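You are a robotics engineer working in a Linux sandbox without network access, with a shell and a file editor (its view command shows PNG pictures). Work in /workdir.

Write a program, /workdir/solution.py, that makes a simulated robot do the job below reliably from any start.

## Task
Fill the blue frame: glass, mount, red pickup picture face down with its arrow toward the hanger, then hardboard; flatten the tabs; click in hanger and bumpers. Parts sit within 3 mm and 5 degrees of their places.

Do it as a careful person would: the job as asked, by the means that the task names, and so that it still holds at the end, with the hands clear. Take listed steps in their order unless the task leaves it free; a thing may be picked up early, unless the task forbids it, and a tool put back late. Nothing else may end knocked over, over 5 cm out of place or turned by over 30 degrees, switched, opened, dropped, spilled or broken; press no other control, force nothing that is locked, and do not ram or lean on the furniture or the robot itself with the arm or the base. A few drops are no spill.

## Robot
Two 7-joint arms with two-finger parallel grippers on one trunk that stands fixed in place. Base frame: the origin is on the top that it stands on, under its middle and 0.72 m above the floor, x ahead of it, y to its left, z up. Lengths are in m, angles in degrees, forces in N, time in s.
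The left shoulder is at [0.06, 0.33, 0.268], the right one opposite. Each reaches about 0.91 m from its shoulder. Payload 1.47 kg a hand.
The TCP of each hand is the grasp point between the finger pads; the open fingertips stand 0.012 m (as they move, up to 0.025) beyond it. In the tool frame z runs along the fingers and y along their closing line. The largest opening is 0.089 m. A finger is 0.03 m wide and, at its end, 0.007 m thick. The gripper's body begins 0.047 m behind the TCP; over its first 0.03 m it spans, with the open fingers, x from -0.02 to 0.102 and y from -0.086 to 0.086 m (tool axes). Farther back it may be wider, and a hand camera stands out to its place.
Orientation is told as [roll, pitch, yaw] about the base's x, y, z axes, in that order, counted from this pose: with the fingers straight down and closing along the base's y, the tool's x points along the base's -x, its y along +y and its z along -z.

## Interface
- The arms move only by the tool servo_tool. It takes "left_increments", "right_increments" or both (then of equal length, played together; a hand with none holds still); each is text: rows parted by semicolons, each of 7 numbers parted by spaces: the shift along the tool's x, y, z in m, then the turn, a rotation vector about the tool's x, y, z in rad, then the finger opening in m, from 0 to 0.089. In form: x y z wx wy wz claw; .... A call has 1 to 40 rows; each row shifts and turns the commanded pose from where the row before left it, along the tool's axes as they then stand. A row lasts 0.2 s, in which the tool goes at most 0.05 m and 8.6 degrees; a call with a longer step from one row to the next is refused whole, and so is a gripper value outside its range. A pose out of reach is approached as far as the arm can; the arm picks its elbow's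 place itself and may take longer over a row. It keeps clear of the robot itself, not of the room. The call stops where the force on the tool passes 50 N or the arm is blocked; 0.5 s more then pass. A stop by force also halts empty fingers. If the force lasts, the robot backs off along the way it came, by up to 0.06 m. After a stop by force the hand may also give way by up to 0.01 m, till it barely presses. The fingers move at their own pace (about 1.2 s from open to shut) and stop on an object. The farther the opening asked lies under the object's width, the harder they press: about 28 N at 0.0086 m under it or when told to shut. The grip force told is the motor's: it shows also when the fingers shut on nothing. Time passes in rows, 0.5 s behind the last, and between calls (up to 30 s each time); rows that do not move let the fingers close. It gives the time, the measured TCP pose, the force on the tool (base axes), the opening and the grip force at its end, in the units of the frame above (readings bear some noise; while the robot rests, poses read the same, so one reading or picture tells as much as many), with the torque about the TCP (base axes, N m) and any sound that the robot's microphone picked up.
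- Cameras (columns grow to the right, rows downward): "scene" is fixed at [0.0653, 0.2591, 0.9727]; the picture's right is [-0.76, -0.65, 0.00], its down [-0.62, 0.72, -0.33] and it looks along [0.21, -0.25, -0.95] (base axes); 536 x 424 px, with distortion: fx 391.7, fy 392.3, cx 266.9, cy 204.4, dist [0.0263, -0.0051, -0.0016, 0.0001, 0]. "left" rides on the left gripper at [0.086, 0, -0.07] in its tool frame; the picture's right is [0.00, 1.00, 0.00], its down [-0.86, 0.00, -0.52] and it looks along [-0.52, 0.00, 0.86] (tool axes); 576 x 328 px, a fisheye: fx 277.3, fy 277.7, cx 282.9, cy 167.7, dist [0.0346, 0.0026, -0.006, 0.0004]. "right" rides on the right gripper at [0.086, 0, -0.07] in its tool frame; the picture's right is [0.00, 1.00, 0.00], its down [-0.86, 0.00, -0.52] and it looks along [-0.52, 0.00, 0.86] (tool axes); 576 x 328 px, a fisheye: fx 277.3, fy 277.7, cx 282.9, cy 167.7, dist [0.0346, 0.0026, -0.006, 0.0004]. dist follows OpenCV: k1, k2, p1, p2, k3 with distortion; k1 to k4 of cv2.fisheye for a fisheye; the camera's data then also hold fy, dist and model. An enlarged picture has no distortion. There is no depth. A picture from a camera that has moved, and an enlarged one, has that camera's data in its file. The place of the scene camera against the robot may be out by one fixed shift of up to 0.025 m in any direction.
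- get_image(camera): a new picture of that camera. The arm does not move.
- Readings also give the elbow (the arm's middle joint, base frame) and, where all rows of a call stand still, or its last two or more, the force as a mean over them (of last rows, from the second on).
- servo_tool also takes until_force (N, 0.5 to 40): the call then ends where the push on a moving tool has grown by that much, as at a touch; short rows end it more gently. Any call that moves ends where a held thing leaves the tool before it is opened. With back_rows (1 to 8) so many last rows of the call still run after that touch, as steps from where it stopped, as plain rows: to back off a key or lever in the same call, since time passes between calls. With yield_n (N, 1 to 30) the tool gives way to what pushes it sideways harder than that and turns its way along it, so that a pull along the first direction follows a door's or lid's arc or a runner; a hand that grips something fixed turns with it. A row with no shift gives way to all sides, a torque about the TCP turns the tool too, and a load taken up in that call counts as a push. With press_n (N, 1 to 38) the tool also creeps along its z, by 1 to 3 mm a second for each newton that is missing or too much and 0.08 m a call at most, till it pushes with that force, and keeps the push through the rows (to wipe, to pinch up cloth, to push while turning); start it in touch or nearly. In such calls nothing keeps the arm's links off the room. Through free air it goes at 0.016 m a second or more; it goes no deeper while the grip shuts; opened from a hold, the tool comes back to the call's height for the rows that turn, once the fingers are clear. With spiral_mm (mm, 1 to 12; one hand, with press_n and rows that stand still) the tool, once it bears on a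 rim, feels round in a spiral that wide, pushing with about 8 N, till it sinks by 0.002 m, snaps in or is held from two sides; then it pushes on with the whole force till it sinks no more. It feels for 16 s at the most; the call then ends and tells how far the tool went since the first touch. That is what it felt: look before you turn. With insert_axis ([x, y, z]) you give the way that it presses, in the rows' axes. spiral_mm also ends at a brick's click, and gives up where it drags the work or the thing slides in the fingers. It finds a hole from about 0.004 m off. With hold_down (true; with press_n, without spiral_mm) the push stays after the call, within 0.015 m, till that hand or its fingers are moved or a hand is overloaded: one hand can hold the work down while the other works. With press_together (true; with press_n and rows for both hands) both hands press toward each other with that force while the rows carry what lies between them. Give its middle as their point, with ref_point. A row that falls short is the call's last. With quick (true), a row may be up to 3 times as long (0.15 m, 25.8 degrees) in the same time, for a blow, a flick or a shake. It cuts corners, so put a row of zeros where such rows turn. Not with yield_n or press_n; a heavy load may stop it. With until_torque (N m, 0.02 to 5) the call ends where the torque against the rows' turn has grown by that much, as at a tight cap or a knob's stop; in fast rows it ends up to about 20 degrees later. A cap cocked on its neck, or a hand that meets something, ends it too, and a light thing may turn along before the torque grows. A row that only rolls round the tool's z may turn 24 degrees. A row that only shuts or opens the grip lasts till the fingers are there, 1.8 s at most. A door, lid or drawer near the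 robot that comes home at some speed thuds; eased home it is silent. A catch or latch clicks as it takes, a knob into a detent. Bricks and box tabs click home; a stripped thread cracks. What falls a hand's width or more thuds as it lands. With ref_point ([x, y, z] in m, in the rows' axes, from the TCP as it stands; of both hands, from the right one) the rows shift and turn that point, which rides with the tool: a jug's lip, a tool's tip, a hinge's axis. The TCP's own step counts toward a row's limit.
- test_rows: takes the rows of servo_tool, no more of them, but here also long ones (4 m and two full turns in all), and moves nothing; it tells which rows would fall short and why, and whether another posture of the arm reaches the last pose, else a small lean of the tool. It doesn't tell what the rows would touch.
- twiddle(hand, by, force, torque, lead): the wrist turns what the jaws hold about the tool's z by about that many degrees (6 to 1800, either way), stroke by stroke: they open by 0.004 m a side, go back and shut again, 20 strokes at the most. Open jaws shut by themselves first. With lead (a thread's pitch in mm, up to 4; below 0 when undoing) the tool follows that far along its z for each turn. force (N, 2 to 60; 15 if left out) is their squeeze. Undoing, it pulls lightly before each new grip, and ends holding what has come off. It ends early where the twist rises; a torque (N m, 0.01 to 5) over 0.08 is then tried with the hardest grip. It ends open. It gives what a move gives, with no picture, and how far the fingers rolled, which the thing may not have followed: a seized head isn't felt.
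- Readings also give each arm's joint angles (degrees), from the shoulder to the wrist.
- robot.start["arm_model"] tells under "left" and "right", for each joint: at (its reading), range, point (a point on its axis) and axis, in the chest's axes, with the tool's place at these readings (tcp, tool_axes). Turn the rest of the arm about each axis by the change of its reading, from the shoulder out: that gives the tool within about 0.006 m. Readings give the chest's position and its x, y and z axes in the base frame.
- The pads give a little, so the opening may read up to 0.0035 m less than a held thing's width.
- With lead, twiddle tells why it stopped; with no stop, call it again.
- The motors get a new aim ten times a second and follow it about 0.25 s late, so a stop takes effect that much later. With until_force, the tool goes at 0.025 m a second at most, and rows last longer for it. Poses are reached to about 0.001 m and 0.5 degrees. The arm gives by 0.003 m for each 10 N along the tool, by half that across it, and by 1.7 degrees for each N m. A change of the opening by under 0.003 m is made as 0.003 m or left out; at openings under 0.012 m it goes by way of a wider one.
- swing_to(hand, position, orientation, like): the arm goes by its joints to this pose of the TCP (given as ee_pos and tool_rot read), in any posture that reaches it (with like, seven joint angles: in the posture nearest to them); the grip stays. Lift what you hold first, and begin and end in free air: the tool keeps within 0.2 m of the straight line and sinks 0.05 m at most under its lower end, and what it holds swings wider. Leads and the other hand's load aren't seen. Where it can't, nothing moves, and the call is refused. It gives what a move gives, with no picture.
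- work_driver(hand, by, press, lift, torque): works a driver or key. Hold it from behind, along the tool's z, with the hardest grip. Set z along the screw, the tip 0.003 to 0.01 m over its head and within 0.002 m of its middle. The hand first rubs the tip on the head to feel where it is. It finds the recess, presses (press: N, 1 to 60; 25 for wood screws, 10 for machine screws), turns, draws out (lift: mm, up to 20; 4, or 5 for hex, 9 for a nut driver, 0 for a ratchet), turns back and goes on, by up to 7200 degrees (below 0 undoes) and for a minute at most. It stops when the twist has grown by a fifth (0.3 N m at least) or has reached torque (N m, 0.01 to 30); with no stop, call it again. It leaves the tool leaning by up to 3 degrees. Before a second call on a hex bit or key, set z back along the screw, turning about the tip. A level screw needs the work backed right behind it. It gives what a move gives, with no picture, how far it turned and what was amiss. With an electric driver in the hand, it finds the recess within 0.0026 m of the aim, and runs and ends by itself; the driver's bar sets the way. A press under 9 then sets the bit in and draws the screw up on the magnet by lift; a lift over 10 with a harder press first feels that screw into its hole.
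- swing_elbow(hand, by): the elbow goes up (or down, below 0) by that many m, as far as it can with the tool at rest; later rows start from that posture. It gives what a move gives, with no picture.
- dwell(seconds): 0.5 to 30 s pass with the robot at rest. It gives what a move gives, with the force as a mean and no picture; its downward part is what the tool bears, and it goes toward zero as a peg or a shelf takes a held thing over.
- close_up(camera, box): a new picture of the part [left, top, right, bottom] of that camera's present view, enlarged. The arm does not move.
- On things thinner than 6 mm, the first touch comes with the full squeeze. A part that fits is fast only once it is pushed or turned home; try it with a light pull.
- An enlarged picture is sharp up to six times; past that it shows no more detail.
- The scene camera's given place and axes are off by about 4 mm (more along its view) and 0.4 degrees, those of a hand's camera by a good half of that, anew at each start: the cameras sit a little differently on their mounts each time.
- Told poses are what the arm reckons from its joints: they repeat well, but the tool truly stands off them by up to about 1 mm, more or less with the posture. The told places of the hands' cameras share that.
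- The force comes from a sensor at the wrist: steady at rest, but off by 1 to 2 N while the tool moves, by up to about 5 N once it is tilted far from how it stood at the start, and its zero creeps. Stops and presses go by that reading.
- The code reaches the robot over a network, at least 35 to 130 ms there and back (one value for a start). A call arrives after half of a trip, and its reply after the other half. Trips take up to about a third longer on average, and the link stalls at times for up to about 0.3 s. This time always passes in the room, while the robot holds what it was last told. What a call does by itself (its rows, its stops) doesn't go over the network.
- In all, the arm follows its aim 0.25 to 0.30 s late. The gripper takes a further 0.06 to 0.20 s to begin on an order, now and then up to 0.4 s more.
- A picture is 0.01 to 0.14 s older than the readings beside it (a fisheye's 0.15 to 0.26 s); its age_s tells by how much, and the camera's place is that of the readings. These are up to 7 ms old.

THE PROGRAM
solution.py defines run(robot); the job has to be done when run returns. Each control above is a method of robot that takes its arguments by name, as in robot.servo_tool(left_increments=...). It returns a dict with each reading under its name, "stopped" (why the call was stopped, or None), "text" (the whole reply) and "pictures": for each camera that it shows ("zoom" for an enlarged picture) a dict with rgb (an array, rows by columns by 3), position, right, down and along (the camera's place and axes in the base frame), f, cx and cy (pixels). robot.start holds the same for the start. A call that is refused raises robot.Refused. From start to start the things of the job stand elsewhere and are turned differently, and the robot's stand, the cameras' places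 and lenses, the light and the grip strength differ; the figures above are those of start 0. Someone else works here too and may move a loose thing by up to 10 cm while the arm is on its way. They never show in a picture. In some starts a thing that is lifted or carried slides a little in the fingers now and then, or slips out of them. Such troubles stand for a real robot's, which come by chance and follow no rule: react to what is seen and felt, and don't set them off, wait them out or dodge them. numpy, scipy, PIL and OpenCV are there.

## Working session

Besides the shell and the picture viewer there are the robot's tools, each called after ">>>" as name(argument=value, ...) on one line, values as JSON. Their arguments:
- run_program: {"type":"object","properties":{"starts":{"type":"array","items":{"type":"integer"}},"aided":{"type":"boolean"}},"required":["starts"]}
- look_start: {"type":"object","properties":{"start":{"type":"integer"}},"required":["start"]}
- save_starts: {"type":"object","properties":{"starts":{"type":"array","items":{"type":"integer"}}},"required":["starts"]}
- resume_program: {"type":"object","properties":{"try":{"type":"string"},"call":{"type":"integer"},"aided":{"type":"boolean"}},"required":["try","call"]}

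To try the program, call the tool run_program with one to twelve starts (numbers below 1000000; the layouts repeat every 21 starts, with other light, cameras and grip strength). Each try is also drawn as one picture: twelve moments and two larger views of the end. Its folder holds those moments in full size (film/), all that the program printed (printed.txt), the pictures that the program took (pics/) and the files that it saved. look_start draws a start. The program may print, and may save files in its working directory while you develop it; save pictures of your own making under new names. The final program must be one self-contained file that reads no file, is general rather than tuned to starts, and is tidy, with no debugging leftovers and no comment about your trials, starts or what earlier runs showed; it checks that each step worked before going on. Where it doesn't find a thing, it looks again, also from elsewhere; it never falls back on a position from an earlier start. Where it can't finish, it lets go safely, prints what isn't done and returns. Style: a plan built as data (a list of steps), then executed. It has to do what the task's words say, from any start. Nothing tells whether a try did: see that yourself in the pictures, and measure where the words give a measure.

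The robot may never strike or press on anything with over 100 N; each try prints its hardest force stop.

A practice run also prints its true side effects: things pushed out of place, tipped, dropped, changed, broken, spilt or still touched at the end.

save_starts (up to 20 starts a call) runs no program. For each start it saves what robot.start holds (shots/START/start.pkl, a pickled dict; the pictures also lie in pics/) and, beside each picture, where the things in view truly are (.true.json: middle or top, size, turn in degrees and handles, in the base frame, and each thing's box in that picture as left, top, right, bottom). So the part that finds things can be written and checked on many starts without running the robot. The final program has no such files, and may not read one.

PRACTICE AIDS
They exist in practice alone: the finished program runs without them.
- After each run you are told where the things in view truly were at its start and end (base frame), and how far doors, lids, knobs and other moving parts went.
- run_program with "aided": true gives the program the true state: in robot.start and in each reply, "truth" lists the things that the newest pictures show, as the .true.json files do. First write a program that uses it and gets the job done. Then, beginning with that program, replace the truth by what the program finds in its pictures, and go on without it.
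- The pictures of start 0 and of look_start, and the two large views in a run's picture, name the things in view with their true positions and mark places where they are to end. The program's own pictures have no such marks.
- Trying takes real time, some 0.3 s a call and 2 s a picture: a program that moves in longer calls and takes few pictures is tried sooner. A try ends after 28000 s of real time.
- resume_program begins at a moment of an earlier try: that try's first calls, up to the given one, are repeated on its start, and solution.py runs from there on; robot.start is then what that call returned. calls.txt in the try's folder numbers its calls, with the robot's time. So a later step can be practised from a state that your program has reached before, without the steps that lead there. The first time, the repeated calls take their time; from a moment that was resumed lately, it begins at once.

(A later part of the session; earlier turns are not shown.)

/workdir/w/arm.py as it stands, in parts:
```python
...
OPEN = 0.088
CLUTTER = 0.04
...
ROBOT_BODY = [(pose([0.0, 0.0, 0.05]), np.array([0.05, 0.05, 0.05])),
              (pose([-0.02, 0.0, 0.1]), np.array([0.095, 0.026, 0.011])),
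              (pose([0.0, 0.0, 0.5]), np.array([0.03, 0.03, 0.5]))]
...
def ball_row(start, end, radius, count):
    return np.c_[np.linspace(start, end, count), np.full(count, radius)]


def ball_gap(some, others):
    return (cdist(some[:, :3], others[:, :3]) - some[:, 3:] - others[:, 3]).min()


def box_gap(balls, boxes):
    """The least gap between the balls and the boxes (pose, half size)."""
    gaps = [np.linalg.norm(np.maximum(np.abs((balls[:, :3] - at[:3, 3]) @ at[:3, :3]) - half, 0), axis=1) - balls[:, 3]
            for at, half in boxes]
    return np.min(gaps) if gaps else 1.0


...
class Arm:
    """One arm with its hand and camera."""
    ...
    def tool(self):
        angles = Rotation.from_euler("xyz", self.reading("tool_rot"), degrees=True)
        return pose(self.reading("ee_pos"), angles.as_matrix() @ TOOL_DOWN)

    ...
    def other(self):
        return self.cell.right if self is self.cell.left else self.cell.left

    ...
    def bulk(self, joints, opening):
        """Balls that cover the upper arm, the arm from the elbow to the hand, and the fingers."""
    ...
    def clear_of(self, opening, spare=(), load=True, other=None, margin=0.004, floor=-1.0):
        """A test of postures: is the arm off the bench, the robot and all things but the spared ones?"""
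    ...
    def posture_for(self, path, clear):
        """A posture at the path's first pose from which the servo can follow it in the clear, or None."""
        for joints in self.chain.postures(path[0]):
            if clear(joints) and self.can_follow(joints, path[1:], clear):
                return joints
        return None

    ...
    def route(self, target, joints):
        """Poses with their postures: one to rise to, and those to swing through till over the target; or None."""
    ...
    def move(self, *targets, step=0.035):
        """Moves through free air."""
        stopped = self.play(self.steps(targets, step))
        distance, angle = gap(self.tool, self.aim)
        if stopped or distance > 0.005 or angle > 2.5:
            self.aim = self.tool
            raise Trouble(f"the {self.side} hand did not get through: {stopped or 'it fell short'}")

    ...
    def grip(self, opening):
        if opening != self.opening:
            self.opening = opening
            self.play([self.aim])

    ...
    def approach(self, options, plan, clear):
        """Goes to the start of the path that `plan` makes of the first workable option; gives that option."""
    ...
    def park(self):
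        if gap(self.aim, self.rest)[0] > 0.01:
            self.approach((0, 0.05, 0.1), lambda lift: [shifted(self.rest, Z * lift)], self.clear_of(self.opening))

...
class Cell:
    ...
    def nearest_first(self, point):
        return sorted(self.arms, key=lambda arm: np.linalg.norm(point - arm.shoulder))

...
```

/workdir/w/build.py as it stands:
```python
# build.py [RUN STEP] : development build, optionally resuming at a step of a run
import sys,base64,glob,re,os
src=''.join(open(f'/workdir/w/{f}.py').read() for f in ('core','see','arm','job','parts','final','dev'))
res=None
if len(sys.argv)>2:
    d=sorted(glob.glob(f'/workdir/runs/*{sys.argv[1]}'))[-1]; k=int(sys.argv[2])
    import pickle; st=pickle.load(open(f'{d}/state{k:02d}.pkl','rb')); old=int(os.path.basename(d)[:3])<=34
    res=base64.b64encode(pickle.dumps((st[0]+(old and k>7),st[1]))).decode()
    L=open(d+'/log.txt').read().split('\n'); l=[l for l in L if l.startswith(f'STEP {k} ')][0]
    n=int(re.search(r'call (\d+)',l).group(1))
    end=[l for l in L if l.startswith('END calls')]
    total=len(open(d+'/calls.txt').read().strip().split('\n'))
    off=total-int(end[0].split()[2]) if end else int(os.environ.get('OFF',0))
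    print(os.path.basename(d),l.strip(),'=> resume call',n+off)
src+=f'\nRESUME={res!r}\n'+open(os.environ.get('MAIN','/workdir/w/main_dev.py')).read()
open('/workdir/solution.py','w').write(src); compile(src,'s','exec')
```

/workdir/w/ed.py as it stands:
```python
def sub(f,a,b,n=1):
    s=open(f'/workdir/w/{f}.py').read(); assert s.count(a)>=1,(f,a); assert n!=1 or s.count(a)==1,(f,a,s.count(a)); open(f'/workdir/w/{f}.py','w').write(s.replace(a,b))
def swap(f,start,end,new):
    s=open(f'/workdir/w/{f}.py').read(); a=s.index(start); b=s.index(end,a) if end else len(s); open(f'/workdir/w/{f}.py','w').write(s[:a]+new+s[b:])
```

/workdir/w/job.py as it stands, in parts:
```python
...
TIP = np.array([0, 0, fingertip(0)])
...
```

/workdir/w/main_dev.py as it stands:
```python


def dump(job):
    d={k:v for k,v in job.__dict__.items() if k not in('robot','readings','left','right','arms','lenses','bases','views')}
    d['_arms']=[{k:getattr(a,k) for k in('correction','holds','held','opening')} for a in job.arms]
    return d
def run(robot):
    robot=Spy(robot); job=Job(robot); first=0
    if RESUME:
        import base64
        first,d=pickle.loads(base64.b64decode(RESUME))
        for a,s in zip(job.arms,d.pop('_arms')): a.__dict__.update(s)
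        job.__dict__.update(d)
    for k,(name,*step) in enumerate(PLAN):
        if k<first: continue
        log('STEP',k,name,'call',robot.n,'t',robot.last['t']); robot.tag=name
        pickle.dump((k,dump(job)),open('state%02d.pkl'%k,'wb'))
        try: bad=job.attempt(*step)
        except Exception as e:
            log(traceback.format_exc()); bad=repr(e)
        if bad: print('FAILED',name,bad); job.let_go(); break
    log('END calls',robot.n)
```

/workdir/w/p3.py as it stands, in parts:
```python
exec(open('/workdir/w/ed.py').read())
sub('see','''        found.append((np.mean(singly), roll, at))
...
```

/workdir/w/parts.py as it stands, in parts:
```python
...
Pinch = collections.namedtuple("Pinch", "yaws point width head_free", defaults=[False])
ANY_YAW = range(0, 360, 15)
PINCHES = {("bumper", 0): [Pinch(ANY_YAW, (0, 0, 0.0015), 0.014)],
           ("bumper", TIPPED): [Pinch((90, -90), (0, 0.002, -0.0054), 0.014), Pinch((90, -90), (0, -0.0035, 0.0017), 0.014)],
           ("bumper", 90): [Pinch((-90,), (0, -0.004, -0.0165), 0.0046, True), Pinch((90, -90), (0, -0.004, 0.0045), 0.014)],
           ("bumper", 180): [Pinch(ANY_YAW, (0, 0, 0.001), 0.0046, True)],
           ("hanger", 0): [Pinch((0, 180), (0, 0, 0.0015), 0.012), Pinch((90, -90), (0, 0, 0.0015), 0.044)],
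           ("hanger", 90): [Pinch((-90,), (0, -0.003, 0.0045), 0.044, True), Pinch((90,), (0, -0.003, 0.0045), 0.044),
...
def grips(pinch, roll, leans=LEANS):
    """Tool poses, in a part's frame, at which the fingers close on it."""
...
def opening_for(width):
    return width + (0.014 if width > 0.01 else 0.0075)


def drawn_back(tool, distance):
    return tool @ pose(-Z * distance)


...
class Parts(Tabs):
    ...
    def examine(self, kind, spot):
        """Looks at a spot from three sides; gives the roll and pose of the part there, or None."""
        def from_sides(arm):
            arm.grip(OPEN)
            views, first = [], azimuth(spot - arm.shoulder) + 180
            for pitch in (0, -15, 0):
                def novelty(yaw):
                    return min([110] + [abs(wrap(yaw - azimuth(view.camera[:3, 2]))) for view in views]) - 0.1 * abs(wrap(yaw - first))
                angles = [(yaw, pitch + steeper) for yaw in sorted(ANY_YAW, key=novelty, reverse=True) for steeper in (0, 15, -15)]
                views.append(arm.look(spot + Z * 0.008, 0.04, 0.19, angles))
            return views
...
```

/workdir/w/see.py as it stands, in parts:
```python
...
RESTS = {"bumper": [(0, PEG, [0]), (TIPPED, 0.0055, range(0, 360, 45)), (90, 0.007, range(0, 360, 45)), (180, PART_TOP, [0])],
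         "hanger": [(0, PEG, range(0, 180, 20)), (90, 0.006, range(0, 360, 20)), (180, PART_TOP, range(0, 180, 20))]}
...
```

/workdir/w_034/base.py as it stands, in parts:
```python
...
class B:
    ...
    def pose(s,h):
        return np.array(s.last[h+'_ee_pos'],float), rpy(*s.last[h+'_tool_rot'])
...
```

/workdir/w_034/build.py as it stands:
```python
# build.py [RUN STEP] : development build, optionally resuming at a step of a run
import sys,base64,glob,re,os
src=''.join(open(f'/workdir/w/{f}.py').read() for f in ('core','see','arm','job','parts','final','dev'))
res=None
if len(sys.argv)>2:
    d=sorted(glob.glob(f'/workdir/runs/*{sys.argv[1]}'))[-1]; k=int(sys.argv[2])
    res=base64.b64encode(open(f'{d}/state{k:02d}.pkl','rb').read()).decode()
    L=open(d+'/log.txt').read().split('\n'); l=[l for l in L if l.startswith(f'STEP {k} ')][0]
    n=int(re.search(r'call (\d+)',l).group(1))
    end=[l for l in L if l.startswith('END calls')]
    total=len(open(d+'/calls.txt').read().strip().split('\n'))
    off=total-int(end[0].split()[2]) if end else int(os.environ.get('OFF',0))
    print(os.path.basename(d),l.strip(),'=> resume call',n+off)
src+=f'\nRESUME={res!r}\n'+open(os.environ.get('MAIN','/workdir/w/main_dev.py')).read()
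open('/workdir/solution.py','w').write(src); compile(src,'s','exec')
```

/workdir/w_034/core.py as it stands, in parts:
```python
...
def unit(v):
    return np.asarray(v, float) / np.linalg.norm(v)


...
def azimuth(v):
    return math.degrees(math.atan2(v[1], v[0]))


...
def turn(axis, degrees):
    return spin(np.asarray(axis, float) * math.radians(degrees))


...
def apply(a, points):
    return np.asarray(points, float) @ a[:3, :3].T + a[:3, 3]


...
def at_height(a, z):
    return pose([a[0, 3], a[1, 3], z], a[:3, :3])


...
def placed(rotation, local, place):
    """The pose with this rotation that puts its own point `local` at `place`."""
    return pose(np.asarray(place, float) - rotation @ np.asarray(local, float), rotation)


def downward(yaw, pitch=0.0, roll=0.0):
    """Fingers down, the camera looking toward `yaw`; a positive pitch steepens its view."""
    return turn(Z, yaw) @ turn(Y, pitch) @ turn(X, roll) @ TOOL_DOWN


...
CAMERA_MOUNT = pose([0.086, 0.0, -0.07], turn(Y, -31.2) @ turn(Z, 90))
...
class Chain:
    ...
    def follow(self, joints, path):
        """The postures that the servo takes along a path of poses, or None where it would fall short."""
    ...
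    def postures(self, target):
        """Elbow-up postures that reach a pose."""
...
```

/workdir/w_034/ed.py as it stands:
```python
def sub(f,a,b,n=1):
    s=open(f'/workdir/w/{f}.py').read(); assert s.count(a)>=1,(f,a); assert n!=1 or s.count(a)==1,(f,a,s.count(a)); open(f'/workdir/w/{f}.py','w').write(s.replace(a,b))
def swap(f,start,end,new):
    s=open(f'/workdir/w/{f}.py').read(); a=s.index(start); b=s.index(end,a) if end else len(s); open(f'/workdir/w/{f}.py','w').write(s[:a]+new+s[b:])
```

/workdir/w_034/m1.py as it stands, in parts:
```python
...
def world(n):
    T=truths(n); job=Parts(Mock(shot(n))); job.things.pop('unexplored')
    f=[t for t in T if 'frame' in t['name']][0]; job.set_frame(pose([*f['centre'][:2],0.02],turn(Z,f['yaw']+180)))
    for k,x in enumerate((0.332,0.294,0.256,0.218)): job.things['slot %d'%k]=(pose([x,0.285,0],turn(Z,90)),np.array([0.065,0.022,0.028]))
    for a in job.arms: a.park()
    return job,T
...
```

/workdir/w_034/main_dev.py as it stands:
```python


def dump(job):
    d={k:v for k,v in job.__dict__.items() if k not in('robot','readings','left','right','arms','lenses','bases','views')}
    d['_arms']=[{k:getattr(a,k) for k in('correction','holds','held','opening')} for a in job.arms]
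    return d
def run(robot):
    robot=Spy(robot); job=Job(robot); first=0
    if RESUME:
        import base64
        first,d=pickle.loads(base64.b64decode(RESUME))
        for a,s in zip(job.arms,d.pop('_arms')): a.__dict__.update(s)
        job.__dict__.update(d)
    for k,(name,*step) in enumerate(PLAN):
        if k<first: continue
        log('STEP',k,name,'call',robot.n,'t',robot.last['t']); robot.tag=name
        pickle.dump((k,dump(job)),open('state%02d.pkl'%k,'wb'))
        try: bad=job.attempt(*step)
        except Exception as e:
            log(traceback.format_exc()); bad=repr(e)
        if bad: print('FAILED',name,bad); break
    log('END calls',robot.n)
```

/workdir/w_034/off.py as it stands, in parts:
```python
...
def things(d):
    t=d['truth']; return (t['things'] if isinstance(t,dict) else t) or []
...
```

```bash
cd /workdir; F() { sed -E 's/ +/ /g' | cut -c1-${1:-175}; }; sed -n '/^STEP 11/,/^STEP 12/p' runs/035_start63/log.txt | grep -v '^#' | F; sed -n '/^STEP 12/,/^STEP 13/p' runs/035_start63/log.txt | grep -v '^#' | F; sed -n '/^STEP 13/,$p' runs/035_start63/log.txt | F | head -42
```

```text
STEP 11 click in the hanger call 2 t 504.6
FOUND hanger 90 [ 391.14 -158.62 6.18] -6 {0: 56, 90: 126, 180: 75}
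HOVER right hanger 127 [ 0.41 0. -0.19 0. 0.01 0. ]
DOWN [ 0.22 -0.31 -8.45 0.2 -0.2 0.18]
HOVER right hanger 119 [-0.24 0. -0.03 0. -0.08 -0. ]
DOWN [ 0.27 0.19 -8.65 -0.1 0. -0. ]
HOVER right hanger 131 [0.13 0. 0.4 0. 0.01 0. ]
DOWN [ 0.59 0.26 -0.05 0.1 -0.2 0.01]
WIDTH 44.1
HELD hanger 0.57 112 [-0.4 0. 0. 0. -1.04 -0. ]
HOVER left hanger 52 [-0.71 -0.16 0. -0. 0. -0.35]
DOWN [-0.35 -0. -0.23 -0.04 -0.08 -0.1 ]
WIDTH 11.9
HOLE [1.08 0.15 0. ]
HELD hanger 0.62 57 [-0.1 -0. 0. 0. 1.26 0. ]
LEVEL -0.4
PEG [-0.08 0.06] 0.8 4.9 sight 42
TOP 0.1
PRESS 25 [-8.2 4.6 24.8] 0
PRESS 35 [-9.1 9.8 33.7] 1
STEP 12 click in the bumper 1 call 61 t 592.9
STEP 12 click in the bumper 1 call 61 t 592.9
TROUBLE the right hand finds no free way call 64 ['click_in', 'fetch_part', 'pick_part', 'examine', 'with_either_arm', 'from_sides', 'look', 'approach']
SPOTS bumper [([131, -288, 0], 1.13), ([143, -129, 0], 1.13), ([371, -196, 0], 0.77), ([310, -358, 0], 0.77), ([226, -239, 0], 0.46), ([228, -190, 0], 0.3)]
SPOTS hanger [([9, -143, 0], 0.05), ([166, -90, 0], 0.04)]
TROUBLE the right hand finds no free way call 84 ['click_in', 'fetch_part', 'pick_part', 'examine', 'with_either_arm', 'from_sides', 'look', 'approach']
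SPOTS bumper [([143, -128, 0], 1.13), ([132, -286, 0], 1.13), ([371, -195, 0], 0.78), ([310, -358, 0], 0.77), ([227, -238, 0], 0.43), ([228, -190, 0], 0.3)]
SPOTS hanger [([9, -142, 0], 0.05), ([168, -88, 0], 0.04)]
FOUND bumper 0 [ 144.31 -129.18 6.59] 0 {0: 36, 52: 11, 90: 13, 180: 29}
HOVER right bumper 33 [-0.53 0.06 0. 0. 0. 0. ]
DOWN [-0.34 -0. -0.07 0.2 -0. -0.1 ]
WIDTH 13.6
HOLE [-2.01 0.79 -0. ]
HELD bumper 0.4 19 [ 0.82 -0. 0. 0. 0. -0. ]
LEVEL -1.5
PEG [-0.44 -0.01] 4.6 4.6 sight 37
TOP -1.4
PRESS 25 [-7. -8.7 23.6] 1
STEP 13 click in the bumper 2 call 146 t 726.9
STEP 13 click in the bumper 2 call 146 t 726.9
#147 729 se r [408.3 149.5 78.3] [ 0 0 14] F [-0.5 0.1 0.3] w 87.9 q [ 51 33 4 96 -3 50 -138] 
#148 733 sw r [ 429.5 -379.6 329.5] [ 0 0 -180] F [-0.5 0.2 0.4] w 87.9 q [ -7 -21 0 121 0 80 -8] 
TROUBLE the right hand finds no free way call 148 ['click_in', 'fetch_part', 'pick_part', 'examine', 'with_either_arm', 'from_sides', 'look', 'approach']
#149 736 sw l [266.3 75.6 224.4] [ 0 20 -180] F [ 0.4 0.9 -0.4] w 88.4 q [ 58 -37 2 154 -20 55 71] 
#150 pic left [139, 0, 428, 289] click in the bumper 2
#151 740 sw l [270.9 247.4 324.8] [ 0 10 90] F [0.5 0.9 0.8] w 88.4 q [ 12 -54 0 143 10 88 -79] 
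#152 pic left [134, 0, 435, 300] click in the bumper 2
#153 744 sw l [293.8 269.7 325. ] [ 0 10 -180] F [0.4 0.9 0.2] w 88.4 q [ 17 -57 1 146 -3 81 17] 
#154 pic left [133, 0, 434, 300] click in the bumper 2
#155 747 sw l [270.3 236. 324.1] [ 0 20 -90] F [-0.9 0.4 -0.4] w 88.4 q [ 37 -40 3 135 -14 97 129] 
#156 pic left [133, 0, 433, 300] click in the bumper 2
#157 751 sw l [345.7 194.7 308. ] [ 0 -5 135] F [-0.5 0.9 0.6] w 88.4 q [ 26 -28 0 129 -1 83 -19] 
#158 pic left [134, 0, 434, 300] click in the bumper 2
#159 754 sw l [429.7 379.1 330. ] [ 0 0 -180] F [-0.1 0.8 0.5] w 88.4 q [ -7 -21 0 121 0 80 -7] 
#160 756 sw r [ 269.8 -246.9 324.6] [ 0 10 -90] F [-0.2 0.2 0.6] w 87.9 q [ 12 -54 0 143 10 88 -79] 
#161 pic right [136, 0, 433, 296] click in the bumper 2
#162 759 sw r [ 293.1 -269.9 325. ] [ 0 10 -180] F [-1. -0.2 -0.1] w 87.9 q [ 17 -57 1 146 -3 81 17] 
#163 pic right [137, 0, 433, 296] click in the bumper 2
#164 762 sw r [ 270.1 -235.7 324. ] [ 0 20 90] F [ 0.7 -0.2 -0.5] w 87.9 q [ 37 -40 3 135 -14 97 129] 
#165 pic right [138, 0, 434, 296] click in the bumper 2
#166 766 sw r [ 345.3 -195.1 308.3] [ 0 -5 -135] F [-0.4 0. 0.6] w 87.9 q [ 26 -28 0 129 -1 83 -18] 
#167 pic right [138, 0, 434, 296] click in the bumper 2
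SPOTS bumper [([132, -286, 0], 1.11), ([371, -195, 0], 0.77), ([310, -358, 0], 0.77), ([227, -239, 0], 0.43), ([228, -190, 0], 0.32)]
SPOTS hanger [([9, -142, 0], 0.05), ([165, -83, 0], 0.04)]
#168 773 sw r [ 429.6 -378.4 330.1] [ 0 0 180] F [-0.3 0.1 0.4] w 87.9 q [ -7 -20 0 121 0 80 -7] 
TROUBLE the right hand finds no free way call 168 ['click_in', 'fetch_part', 'pick_part', 'examine', 'with_either_arm', 'from_sides', 'look', 'approach']
#169 776 sw l [270.3 76.4 224.1] [ 0 20 -180] F [ 0.1 1.2 -0.5] w 88.4 q [ 58 -36 2 154 -20 54 70] 
#170 pic left [138, 0, 427, 289] click in the bumper 2
#171 781 sw l [270.4 247.6 325.8] [ 0 10 90] F [0.9 0.8 0.6] w 88.4 q [ 12 -53 0 143 9 89 -79] 
#172 pic left [133, 0, 433, 300] click in the bumper 2
#173 784 sw l [293.8 270.4 325.4] [ 0 10 180] F [0.3 1.2 0. ] w 88.4 q [ 16 -57 0 146 -2 81 17] 
#174 pic left [133, 0, 433, 300] click in the bumper 2
#175 787 sw l [270.1 236.3 324.2] [ 0 20 -90] F [-1. 0.3 -0.6] w 88.4 q [ 37 -40 2 135 -14 97 128] 
#176 pic left [134, 0, 434, 300] click in the bumper 2
#177 791 sw l [345.6 195.1 308.7] [ 0 -5 135] F [-0.4 0.9 0.4] w 88.4 q [ 26 -28 0 129 -2 83 -18] 
#178 pic left [134, 0, 434, 300] click in the bumper 2
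#179 793 sw l [430.5 379.4 330. ] [ 0 0 180] F [0. 0.9 0.1] w 88.4 q [ -7 -20 0 120 0 80 -8] 
#180 796 sw r [ 269.8 -246.3 324.4] [ 0 10 -90] F [-0.5 -0.2 0.8] w 87.9 q [ 12 -54 0 143 10 88 -79] 
#181 pic right [137, 0, 433, 296] click in the bumper 2
#182 800 sw r [ 293. -269.6 325.3] [ 0 10 180] F [-0.8 -0.2 0. ] w 87.9 q [ 16 -57 1 146 -2 82 17] 
#183 pic right [137, 0, 433, 296] click in the bumper 2
```

```bash
cd /workdir && cat > w/m6.py <<'E'
# look feasibility for every part
import sys; A=sys.argv[1:]; sys.argv=sys.argv[:1]; __name__='x'
exec(open('/workdir/w/m1.py').read())
class V:
    def __init__(s,a): s.camera=a.tool@CAMERA_MOUNT; s.side=a.side; s.eye=s.camera[:3,3]
    def leave_out(s,b): return s
Arm.zoom=lambda a,*x:V(a)
def find_part(kind,views,spot):
    d=[unit(spot-v.eye) for v in views]
    return views[0].side[0].upper()+' '.join('%d/%d'%(azimuth(x),math.degrees(math.acos(-x[2]))) for x in d), min(math.degrees(math.acos(min(1,a@b))) for a,b in itertools.combinations(d,2))
if A[0]!='lib':
 for n in map(int,A):
    job,T=world(n); P=[t for t in T if 'hanger' in t['name']][:1]+[t for t in T if 'bumper' in t['name']][:4]
    for k,t in enumerate(P): job.things['loose %d'%k]=(pose([*t['centre'][:2],0]),np.array([0.005,0.005,0.015]))
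    out=[]; t0=time.time()
    for k,t in enumerate(P):
        c=np.array(t['centre'])*[1,1,0]
        try:
            s,sp=job.examine(t['name'].split()[1],c); out.append('%d'%sp if sp>30 else '%d %s %s'%(sp,c[:2],s))
        except NoWay: out.append('FAIL %s'%c[:2])
    print(n,out,'%.0fs'%(time.time()-t0),flush=True)
E
(timeout 550 python w/m6.py 0 1 2 3 4 5 6 7 8 9 10 > w/o1.txt 2>&1 &) ; timeout 550 python w/m6.py 11 12 13 14 15 16 17 18 19 20 > w/o2.txt 2>&1; sleep 8; cat w/o1.txt w/o2.txt
```

```text
0 ['38', '38', '38', 'FAIL [ 0.13 -0.29]', '38'] 2s
1 ['38', '38', '41', '38', '38'] 3s
2 ['38', '38', '38', '38', '38'] 2s
3 ['FAIL [ 0.13 -0.25]', '38', '38', '38', '38'] 2s
4 ['38', '38', '42', '41', '41'] 3s
5 ['38', '38', '38', '38', '38'] 2s
6 ['46', '38', '38', '38', '38'] 3s
7 ['38', '38', '38', '38', '38'] 2s
8 ['41', '38', '38', '38', '38'] 2s
9 ['38', '38', '38', '38', '38'] 2s
10 ['41', '38', '38', '38', '38'] 2s
11 ['38', '38', '38', '38', '38'] 2s
12 ['38', '26 [0.13 0.03] L90/7 -149/36 -30/22', '38', '38', '41'] 3s
13 ['38', '38', '38', '41', '38'] 2s
14 ['38', '38', '38', '41', '41'] 2s
15 ['38', '26 [ 0.12 -0.02] R-89/7 150/36 29/22', '38', '38', '38'] 3s
16 ['38', '38', '41', '38', '38'] 2s
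17 ['38', '41', '38', '38', '17 [0.08 0.  ] L150/36 -135/51 180/36'] 3s
18 ['38', '38', '38', '41', '13 [0.1 0. ] L59/7 180/36 -60/7'] 2s
19 ['41', '38', '38', '38', '38'] 2s
20 ['38', '38', '41', '38', '38'] 2s
```

```bash
cd /workdir && cat > w/m7.py <<'E'
import sys; sys.argv=['x','lib']
exec(open('/workdir/w/m6.py').read())
for n,p in ((0,(0.132,-0.286)),(3,(0.127,-0.254)),(0,(0.14,-0.33)),(0,(0.06,-0.24))):
  job,T=world(n); point=np.array([*p,0.008]); print('SPOT',p)
  for a in job.arms:
    a.grip(OPEN)
    screens=np.vstack([job.bases,*a.other.bulk(a.other.joints,a.other.opening)[:2]]); clear=a.clear_of(OPEN,margin=0.012,floor=CLUTTER)
    for dist in (0.19,0.26,0.33):
      sight=apply(CAMERA_MOUNT,np.array([0,-0.14,0.99])*dist); row=[]
      for pitch in (30,15,0,-15,-30):
        ok=[]; blind=0
        for yaw in ANY_YAW:
            at=placed(downward(yaw,pitch),sight,point); line=ball_row(point,apply(at,CAMERA_MOUNT[:3,3]),0.008,20)[2:]
            if not(ball_gap(line,screens)>0 and box_gap(line,ROBOT_BODY)>0): blind+=1; continue
            j=a.posture_for([at],clear)
            if j is not None: ok.append(str(yaw)+('' if a.route(at,j) else 'x'))
        row.append('%d:[%s]'%(pitch,' '.join(ok)))
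      print(' ',a.side,dist,*row,flush=True)
E
timeout 550 python w/m7.py
```

```text
SPOT (0.132, -0.286)
  left 0.19 30:[] 15:[] 0:[] -15:[] -30:[165 180 195 210 225 240 255]
  left 0.26 30:[] 15:[] 0:[] -15:[210] -30:[180 195 210 225 240 255 285]
  left 0.33 30:[0 15 30 45 60 75 90] 15:[] 0:[] -15:[180 195 210 225 240 255 270x] -30:[195 210 225 240 255 270x]
  right 0.19 30:[0 15 45 60 75 90 105 315 330 345] 15:[] 0:[] -15:[] -30:[150 165 180 195 210 225 240 255 270]
  right 0.26 30:[0 15 30x 45 60 75 90 105 315 330 345] 15:[] 0:[] -15:[135 150 165 180 195 210 225 240 255] -30:[120 135 150 165 180 195 210 225 240 255 270 285 300x 315]
  right 0.33 30:[0 15 30x 45 60 75 90 300 315 330 345] 15:[] 0:[165 180 195 210 225 240 255 270] -15:[105 120 135 150 165 180 195 210 225 240 255 270] -30:[135 150 165 180 195 210 225 240 255 270 315x 330x]
SPOT (0.127, -0.254)
  left 0.19 30:[0 15 30 45 60 75 105 345] 15:[] 0:[] -15:[] -30:[165 180 195 210 225 240 255 270x 285 300]
  left 0.26 30:[30 45 60 75] 15:[] 0:[] -15:[180 195 210 225 240 255] -30:[165 180 195 210 225 240 255]
  left 0.33 30:[0 15 30 45 60 75 90 345] 15:[] 0:[] -15:[165 180 195 210 225 240 255 270x] -30:[195 210 225 240 255 270]
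  right 0.19 30:[0 15 30 60x 75 90 105 120 135x 330 345] 15:[] 0:[] -15:[] -30:[165 180 195 210 225 240 255 270 285 300]
  right 0.26 30:[0 15x 30 45x 60 75 90 105 135 315 330 345] 15:[345] 0:[] -15:[150 165 180 195 210 225 240 255] -30:[135 150 165 180 195 210 225 240 255 270 315x 330x]
  right 0.33 30:[0 15 30 45x 60 75 90 315 330 345] 15:[0 15 90] 0:[165 180 195 210 225 240 255 270 285] -15:[135 150 165 180 195 210 225 240 255 270 330] -30:[0 105 120 135 150 165 180 195 210 225 240 255 270 330x 345x]
SPOT (0.14, -0.33)
  left 0.19 30:[] 15:[] 0:[] -15:[] -30:[180 195 210 225 240]
  left 0.26 30:[] 15:[] 0:[] -15:[] -30:[195 210 225 240 255 270]
  left 0.33 30:[15 30 45] 15:[] 0:[] -15:[195 210 225 240 255] -30:[210 225 240 255 270]
  right 0.19 30:[15 30 45 60 300 315 330 345] 15:[] 0:[] -15:[] -30:[120 135 150 165 180 195 210 225 240]
  right 0.26 30:[0x 15 30 45 60 75 285 300 315 330 345] 15:[] 0:[] -15:[105 120 135 150 165 180 195 210 225 240 255] -30:[120 135 150 165 180 195 210 225 240 255 270]
  right 0.33 30:[0x 15 30 45 60 75 90 285 300 315 330 345] 15:[] 0:[135 150 165 180 195 210 225] -15:[75 90 105 120 135 150 165 180 195 210 225 240 255 270] -30:[135 150 165 180 195 210 225 240 255 270]
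SPOT (0.06, -0.24)
  left 0.19 30:[] 15:[] 0:[] -15:[] -30:[210 225]
  left 0.26 30:[] 15:[] 0:[] -15:[] -30:[180 195 210 225 240]
  left 0.33 30:[30 45 60] 15:[] 0:[] -15:[195 210 225 240] -30:[0x 165 180 195 210 225 240 345x]
  right 0.19 30:[15 30 45 60 75 135x 150x 165] 15:[] 0:[] -15:[] -30:[210 225 240 255 300x 315x 330]
  right 0.26 30:[15 30 45 60 75 135x 150x 165x 180x] 15:[] 0:[] -15:[195 210 225 315 330 345] -30:[0x 15x 165 180 195 210 225 240 255 315x 330x 345x]
  right 0.33 30:[0 15 30 45 60 75 135x 150x 165x 180] 15:[] 0:[210 225 300 315 330] -15:[0 15 165 180 195 210 225 240 255 300x 315x 330x 345x] -30:[0x 15x 30x 150 165 180 195 210 225 240 315x 330x 345x]
```

```bash
cd /workdir && cat > w/p4.py <<'E'
exec(open('/workdir/w/ed.py').read())
sub('parts','''                angles = [(yaw, pitch + steeper) for yaw in sorted(ANY_YAW, key=novelty, reverse=True) for steeper in (0, 15, -15)]
''','''                angles = [(yaw, other) for pitches in ((pitch, pitch + 15, pitch - 15), (-30, 30, -40))
                          for yaw in sorted(ANY_YAW, key=novelty, reverse=True) for other in pitches]
''')
E
python w/p4.py; python w/m6.py 0 3; cat > w/m8.py <<'E'
# map: where on the bench can a part be looked at and picked?
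import sys; A=sys.argv[1:]; sys.argv=['x','lib']
exec(open('/workdir/w/m6.py').read())
job,T=world(int(A[0])); rng=np.random.default_rng(int(A[0])); bad=0; t0=time.time(); N=0
def attempt(job,kind,roll,part,spare):
    for k,pinch in enumerate(PINCHES[kind,roll]):
        for a in job.nearest_first(part[:3,3]):
            try:
                a.other.park(); op=opening_for(pinch.width); a.grip(op); opts=list(grips(pinch,roll))
                p=a.approach(opts,lambda p:[drawn_back(part@p,b) for b in (.045,0)],a.clear_of(op,spare,margin=0.002))
            except NoWay: continue
            return True
    return False
while time.time()-t0<float(A[1]):
    c=np.array([rng.uniform(0.06,0.44),rng.uniform(-0.42,0.22),0])
    ball=np.array([[*c[:2],0.01,0.012]])
    if ball_gap(ball,job.bases)<0.003 or box_gap(ball,ROBOT_BODY+list(job.things.values()))<0.003: continue
    kind,roll=[('bumper',0),('bumper',90),('bumper',180),('bumper',52),('hanger',90)][N%5]; N+=1
    h={r:z for r,z,_ in RESTS[kind]}[roll]; yaw=rng.uniform(0,360)
    try: job.examine(kind,c); look=True
    except NoWay: look=False
    pick=attempt(job,kind,roll,at_height(placed(turn(Z,yaw)@turn(X,roll),[0,0,.004],c),h),[])
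    if not(look and pick): print(kind,roll,np.round(c[:2]*1000),round(yaw),'look',look,'pick',pick,flush=True); bad+=1
print(bad,'of',N)
E
(python w/m8.py 0 200 > w/o1.txt 2>&1 &); python w/m8.py 12 200; sleep 10; cat w/o1.txt
```

```text
0 ['38', '38', '38', '44', '38'] 2s
3 ['44', '38', '38', '38', '38'] 3s
Traceback (most recent call last):
  File "/workdir/w/m8.py", line 4, in <module>
    job,T=world(int(A[0])); rng=np.random.default_rng(int(A[0])); bad=0; t0=time.time(); N=0
                ~~~^^^^^^
ValueError: invalid literal for int() with base 10: 'lib'Traceback (most recent call last):
  File "/workdir/w/m8.py", line 4, in <module>
    job,T=world(int(A[0])); rng=np.random.default_rng(int(A[0])); bad=0; t0=time.time(); N=0
                ~~~^^^^^^
ValueError: invalid literal for int() with base 10: 'lib'
```

```bash
cd /workdir && sed -i "s/import sys; A=sys.argv\[1:\]; sys.argv=\['x','lib'\]/import sys; B=sys.argv[1:]; sys.argv=['x','lib']/; s/A\[/B[/g" w/m8.py && (python w/m8.py 0 200 > w/o1.txt 2>&1 &); cd /workdir; python w/m8.py 12 200; sleep 10; cat w/o1.txt
```

```text
hanger 90 [ 101. -255.] 150 look True pick False
bumper 90 [ 132. -370.] 247 look True pick False
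bumper 52 [82. 41.] 280 look True pick False
bumper 90 [ 133. -397.] 336 look True pick False
bumper 180 [  81. -413.] 45 look True pick False
hanger 90 [74. -2.] 249 look True pick False
bumper 90 [427.  68.] 20 look True pick False
bumper 90 [ 66. -35.] 91 look True pick False
bumper 90 [ 151. -384.] 5 look True pick False
bumper 0 [ 68. -29.] 86 look True pick False
bumper 90 [72. 91.] 193 look True pick False
hanger 90 [308. 193.] 75 look True pick False
hanger 90 [  74. -217.] 343 look True pick False
bumper 90 [ 161. -342.] 348 look True pick False
bumper 90 [323. 198.] 281 look True pick False
15 of 206
bumper 52 [73. 47.] 63 look True pick False
bumper 90 [71. 40.] 6 look True pick False
hanger 90 [298. 194.] 133 look True pick False
bumper 90 [ 154. -330.] 241 look True pick False
bumper 90 [62. 74.] 352 look True pick False
hanger 90 [289. 196.] 26 look True pick False
bumper 0 [  88. -409.] 209 look True pick False
bumper 90 [217. -27.] 250 look True pick False
bumper 52 [274. 179.] 140 look True pick False
bumper 90 [ 142. -372.] 198 look True pick False
bumper 180 [ 133. -377.] 278 look True pick False
bumper 52 [207. -29.] 239 look True pick False
bumper 90 [  89. -414.] 105 look True pick False
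bumper 180 [  85. -402.] 240 look True pick False
hanger 90 [66. 40.] 143 look True pick False
bumper 52 [259. 192.] 258 look True pick False
bumper 90 [ 136. -398.] 355 look True pick False
17 of 212
```

```bash
cd /workdir && cat > w/p5.py <<'E'
exec(open('/workdir/w/ed.py').read())
sub('parts','''Pinch((90, -90), (0, -0.004, 0.0045), 0.014)],''','''Pinch((90, -90), (0, -0.004, 0.0045), 0.014),
                            Pinch((0, 180), (0, -0.004, 0.0015), 0.015)],''')
s=open('/workdir/w/main_dev.py').read()
s=s.replace("        try: bad=job.attempt(*step)","""        if k==14:
            for p in ((0.371,-0.196),(0.31,-0.356)):
                a=job.right; a.other.park(); a.grip(0.0)
                path=[placed(downward(180),TIP,np.array([p[0],p[1]+y,z])) for y,z in((0.02,0.06),(0.02,0.011),(0.006,0.011),(0.006,0.06))]
                a.approach([0],lambda _:path[:1],a.clear_of(0.0)); a.move(path[1]); a.move(path[2],step=0.001); a.move(path[3])
            job.spots=None
        try: bad=job.attempt(*step)""")
open('/workdir/w/e14.py','w').write(s)
E
python w/p5.py; MAIN=w/e14.py python w/build.py 035_start63 13; wc -l runs/035_start63/calls.txt; tail -2 runs/035_start63/log.txt | cut -c1-100
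```

```text
035_start63 STEP 13 click in the bumper 2 call 146 t 726.9 => resume call 463
565 runs/035_start63/calls.txt
TROUBLE the right hand finds no free way call 248 ['click_in', 'fetch_part', 'pick_part', 'examine',
END calls 248
```

>>> resume_program(try="035_start63", call=463, aided=true)

```text
start 63: the program ran to its end; ended at 1110 s after 196 calls; force stops 0; side effects: none; picture: runs/036_start63/film.png
truly, at the start (base frame, m): blue frame middle [0.3, 0.075, 0.011], turned 179.0 degrees; glass pane middle [0.332, 0.285, 0.069], turned 90.0 degrees; window mount middle [0.294, 0.285, 0.069], turned 90.0 degrees; red pickup picture middle [0.256, 0.285, 0.069], turned 90.0 degrees; small hardboard back middle [0.218, 0.285, 0.069], turned 90.0 degrees; wall bumper middle [0.144, -0.129, 0.008], turned -71.0 degrees; wall bumper middle [0.31, -0.356, 0.008], turned 170.0 degrees; wall bumper middle [0.133, -0.286, 0.008], turned 4.0 degrees; wall bumper middle [0.369, -0.196, 0.008], turned 125.0 degrees; brass hanger middle [0.391, -0.16, 0.006], turned -6.0 degrees; near left steel tab middle [0.352, 0.142, 0.026], turned to 100.0 degrees (shut 0.0, open 100.0); far left steel tab middle [0.348, 0.006, 0.026], turned to 100.0 degrees (shut 0.0, open 100.0); near right steel tab middle [0.252, 0.144, 0.026], turned to 100.0 degrees (shut 0.0, open 100.0); far right steel tab middle [0.248, 0.009, 0.026], turned to 100.0 degrees (shut 0.0, open 100.0); right steel tab middle [0.207, 0.077, 0.026], turned to 100.0 degrees (shut 0.0, open 100.0)
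truly, at the end (base frame, m): blue frame middle [0.309, 0.075, 0.011], turned 180.0 degrees; small hardboard back middle [0.309, 0.076, 0.016], turned -180.0 degrees; wall bumper middle [0.411, 0.151, 0.02], turned -79.0 degrees; wall bumper middle [0.31, -0.356, 0.008], turned 170.0 degrees; wall bumper middle [0.133, -0.286, 0.008], turned 4.0 degrees; wall bumper middle [0.369, -0.196, 0.008], turned 125.0 degrees; brass hanger middle [0.31, 0.153, 0.021], turned 180.0 degrees; scrap tray middle [0.29, -0.5, 0.013], turned 90.0 degrees; near left steel tab middle [0.36, 0.134, 0.018], turned to -0.0 degrees (shut 0.0, open 100.0); near right steel tab middle [0.26, 0.135, 0.019], turned to -0.0 degrees (shut 0.0, open 100.0); left steel tab middle [0.394, 0.075, 0.018], turned to -0.0 degrees (shut 0.0, open 100.0)
truly, parts that move: near left steel tab turns from 0 (shut) to 100 (open) degrees: 100 at the start, -0 to 100 on the way, -0 at the end; far left steel tab turns from 0 (shut) to 100 (open) degrees: 100 at the start, -0 to 100 on the way, -0 at the end; near right steel tab turns from 0 (shut) to 100 (open) degrees: 100 at the start, -0 to 100 on the way, -0 at the end; far right steel tab turns from 0 (shut) to 100 (open) degrees: 100 at the start, -0 to 100 on the way, -0 at the end; right steel tab turns from 0 (shut) to 100 (open) degrees: 100 at the start, -0 to 100 on the way, -0 at the end; left steel tab turns from 0 (shut) to 100 (open) degrees: -0 at the start, -0 to -0 on the way, -0 at the end
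FAILED click in the bumper 2 the bumper is out of the fingers' reach
```

```bash
cd /workdir && F() { sed -E 's/ +/ /g' | cut -c1-${1:-175}; }; cat runs/036_start63/log.txt | F | head -36; grep -v '^#' runs/036_start63/log.txt | grep -v SPOTS | F 110 | tail -n +6 | head -24
```

```text
STEP 13 click in the bumper 2 call 2 t 726.8
#3 729 se r [408.1 149.5 78.3] [ 0 0 14] F [-0.6 0. 0.1] w 87.9 q [ 51 33 4 97 -3 50 -138] 
#4 733 sw r [ 168.3 -265.3 104.1] [ 0 -30 -150] F [1. 0.3 0.4] w 87.9 q [ 30 -32 1 167 1 75 0] 
#5 pic right [231, 70, 344, 184] click in the bumper 2
#6 735 sw r [ 141.3 -223.6 138.1] [ 0 -30 -90] F [ 0.9 -0.2 -0.2] w 87.9 q [ 69 -40 1 166 -9 82 -17] 
#8 736 se r [ 131.7 -243.7 104.4] [ 0 -30 -90] F [ 1.2 -0.3 -0.6] w 87.9 q [ 69 -41 2 173 -9 77 -16] 
#9 pic right [231, 70, 344, 184] click in the bumper 2
#10 741 sw r [ 132.3 -224. 193. ] [ 0 30 90] F [ 0.9 0.1 -0.6] w 87.9 q [ 68 -45 4 159 -7 94 161] 
#12 742 se r [ 131.7 -224.6 92.7] [ 0 30 90] F [ 0.8 -0.1 -0.4] w 87.9 q [ 67 -33 5 170 -7 72 165] 
#13 pic right [231, 72, 344, 186] click in the bumper 2
FOUND bumper 0 [ 133.03 -285.73 6.75] 0 {0: 24, 52: 11, 90: 12, 180: 17}
#14 746 se r [ 131.7 -224.3 92.8] [ 0 30 90] F [ 0.9 -0.1 -0.5] w 27.5 q [ 67 -33 5 170 -7 71 164] 
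#15 752 sw r [ 429.9 -380.1 330. ] [ 0 0 180] F [-0.5 0. 0.1] w 27.5 q [ -7 -20 -1 120 0 80 -8] 
#16 754 se l [429.5 379.3 329.9] [ 0 0 -180] F [0.3 0.8 0.3] w 27.5 q [ -7 -21 0 121 0 80 -7] 
#17 759 sw l [ 153.3 -274. 77.3] [ 0 -22 -150] F [0.6 0.7 1.5] w 27.5 q [74 34 2 99 29 45 85] 
#18 TEST (row 1: the arm would meet the robot's body; short by 0.007 m and 0.0 degrees; no clear posture reaches the last pose from here)
#19 763 sw l [430.1 381. 330. ] [ 0 0 180] F [0.1 0.9 0.5] w 27.5 q [ -7 -20 -1 121 0 80 -8] 
TROUBLE the bumper is out of the fingers' reach call 19 ['click_in', 'fetch_part', 'pick_part']
#20 767 sw l [265.9 75.7 223.9] [ 0 20 180] F [ 0.6 1. -0.5] w 27.5 q [ 59 -37 2 154 -20 55 71] 
#21 pic left [139, 0, 429, 289] click in the bumper 2
#22 772 sw l [269.9 247. 324.7] [ 0 10 90] F [0.6 1.2 0.9] w 27.5 q [ 12 -54 0 143 10 88 -79] 
#23 pic left [134, 0, 434, 300] click in the bumper 2
#24 775 sw l [292.8 269.8 325.2] [ 0 10 -180] F [0.2 0.9 0.2] w 27.5 q [ 16 -57 0 146 -2 82 17] 
#25 pic left [133, 0, 433, 300] click in the bumper 2
#26 778 sw l [270.4 235.9 323.8] [ 0 20 -90] F [-1.1 0.2 -0.8] w 27.5 q [ 37 -40 3 135 -14 97 129] 
#27 pic left [132, 0, 432, 300] click in the bumper 2
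#28 783 sw l [344.8 194.8 307.9] [ 0 -5 135] F [-0.3 0.7 0.3] w 27.5 q [ 26 -28 0 129 -2 83 -18] 
#29 pic left [133, 0, 434, 300] click in the bumper 2
#30 785 sw l [430.3 379.3 330.3] [ 0 0 180] F [0. 0.9 0.1] w 27.5 q [ -7 -20 0 121 0 80 -8] 
#31 787 sw r [ 269.5 -246.7 324.6] [ 0 10 -90] F [-0.5 0.2 0.9] w 27.5 q [ 11 -54 0 143 10 88 -79] 
#32 pic right [137, 0, 434, 296] click in the bumper 2
#33 790 sw r [ 292.9 -269.7 324.8] [ 0 10 -180] F [-0.6 0. 0.4] w 27.5 q [ 16 -57 0 146 -2 82 17] 
#34 pic right [138, 0, 434, 296] click in the bumper 2
#35 793 sw r [ 270.3 -236.4 324.3] [ 0 20 90] F [ 0.4 -0.3 -0.4] w 27.5 q [ 37 -40 3 135 -14 97 129] 
#36 pic right [138, 0, 434, 296] click in the bumper 2
#37 798 sw r [ 345.1 -194.6 307.8] [ 0 -5 -135] F [-0.2 -0.1 0.3] w 27.5 q [ 27 -28 0 129 -2 84 -18] 
FOUND bumper 0 [ 133.04 -285.67 6.57] 0 {0: 24, 52: 11, 90: 13, 180: 17}
TROUBLE the bumper is out of the fingers' reach call 89 ['click_in', 'fetch_part', 'pick_part']
FOUND bumper 0 [ 132.96 -285.43 7.06] 0 {0: 24, 52: 11, 90: 12, 180: 17}
TROUBLE the bumper is out of the fingers' reach call 124 ['click_in', 'fetch_part', 'pick_part']
FOUND bumper 0 [ 133.35 -285.8 6.29] 0 {0: 24, 52: 8, 90: 10, 180: 17}
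TROUBLE the bumper is out of the fingers' reach call 159 ['click_in', 'fetch_part', 'pick_part']
FOUND bumper 0 [ 132.91 -285.67 6.83] 0 {0: 24, 52: 9, 90: 12, 180: 17}
TROUBLE the bumper is out of the fingers' reach call 194 ['click_in', 'fetch_part', 'pick_part']
END calls 196
```

```bash
cd /workdir && cat > w/m9.py <<'E'
import sys; sys.argv=['x','lib']
exec(open('/workdir/w/m6.py').read())
job,T=world(0); part=pose([0.133,-0.286,0.006]); pinch=PINCHES['bumper',0][0]; op=0.028
for a in job.arms:
    a.grip(op); clear=a.clear_of(op,margin=0.002)
    for pitch in (15,-15,22,-22,30,-30,37,44):
        row=[]; reasons=collections.Counter()
        for yaw,g in zip(ANY_YAW,grips(pinch,0,[(pitch,-0.01*np.sign(pitch))])):
            path=[drawn_back(part@g,b) for b in (.045,0)]; j=a.posture_for(path,clear)
            if j is not None:
                q=a.chain.follow(j,path[1:])[-1]; u,l,t=a.bulk(q,op)
                row.append('%d(%.0f,%.0f)'%(yaw,1000*ball_gap(np.vstack([l,t]),job.bases),1000*ball_gap(l[2:],np.array([[*job.right.shoulder,.095]])))+('' if a.route(path[0],j) else 'x'))
            else:
                ps=a.chain.postures(path[1]); reasons[tuple(why(a,ps[0],op)) if ps else 'ik']+=1
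        print(a.side,pitch,*row,'|',dict(reasons.most_common(4)),flush=True)
E
python w/m9.py; grep -h -A3 'TEST' runs/0[23]*_start*/log.txt | grep TEST | cut -c1-150 | sed -E 's/#[0-9]+ //; s/short by.*;/../' | sort | uniq -c | sort -rn | head
```

```text
left 15 | {('body', 'bases', 'partner'): 18, ('bases', 'partner'): 6}
left -15 | {('body', 'bases', 'partner'): 19, ('bases', 'partner'): 5}
left 22 | {('body', 'bases', 'partner'): 17, ('bases',): 5, ('body', 'bases'): 1, ('bases', 'partner'): 1}
left -22 | {('body', 'bases', 'partner'): 17, ('bases',): 5, ('bases', 'partner'): 1, ('body', 'bases'): 1}
left 30 | {('bases',): 8, ('body', 'bases', 'partner'): 7, 'ik': 6, ('body', 'bases'): 2}
left -30 | {('low', 'bases'): 8, ('low', 'body', 'bases', 'partner'): 7, 'ik': 6, ('low', 'body', 'bases'): 2}
left 37 | {('bases',): 9, 'ik': 8, ('body', 'bases', 'partner'): 5, ('body', 'bases'): 2}
left 44 | {'ik': 8, ('bases',): 7, ('body', 'bases'): 5, ('body', 'bases', 'partner'): 4}
right 15 | {'ik': 24}
right -15 | {'ik': 24}
right 22 | {'ik': 24}
right -22 | {'ik': 24}
right 30 | {'ik': 24}
right -30 | {'ik': 24}
right 37 | {'ik': 20, ('bases',): 2, ('bases', 'sh'): 2}
right 44 | {'ik': 20, ('bases',): 2, ('bases', 'sh'): 2}
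      7 TEST (row 1: the arm would meet the robot's body; .. no clear posture reaches the last pose from here)
      6 TEST (row 3: the arm would meet the robot's body; .. it does wit
      2 TEST (row 5: the arm would meet the robot's body; .. another posture of the arm reaches the last pose)
      1 TEST (row 5: the arm would meet the robot's body; .. it does wit
      1 TEST (row 3: the arm would meet the other arm; .. it does with th
      1 TEST (row 3: the arm would meet the other arm; .. it does with t
      1 TEST (row 2: the arm would meet the robot's body; .. it does wit
```

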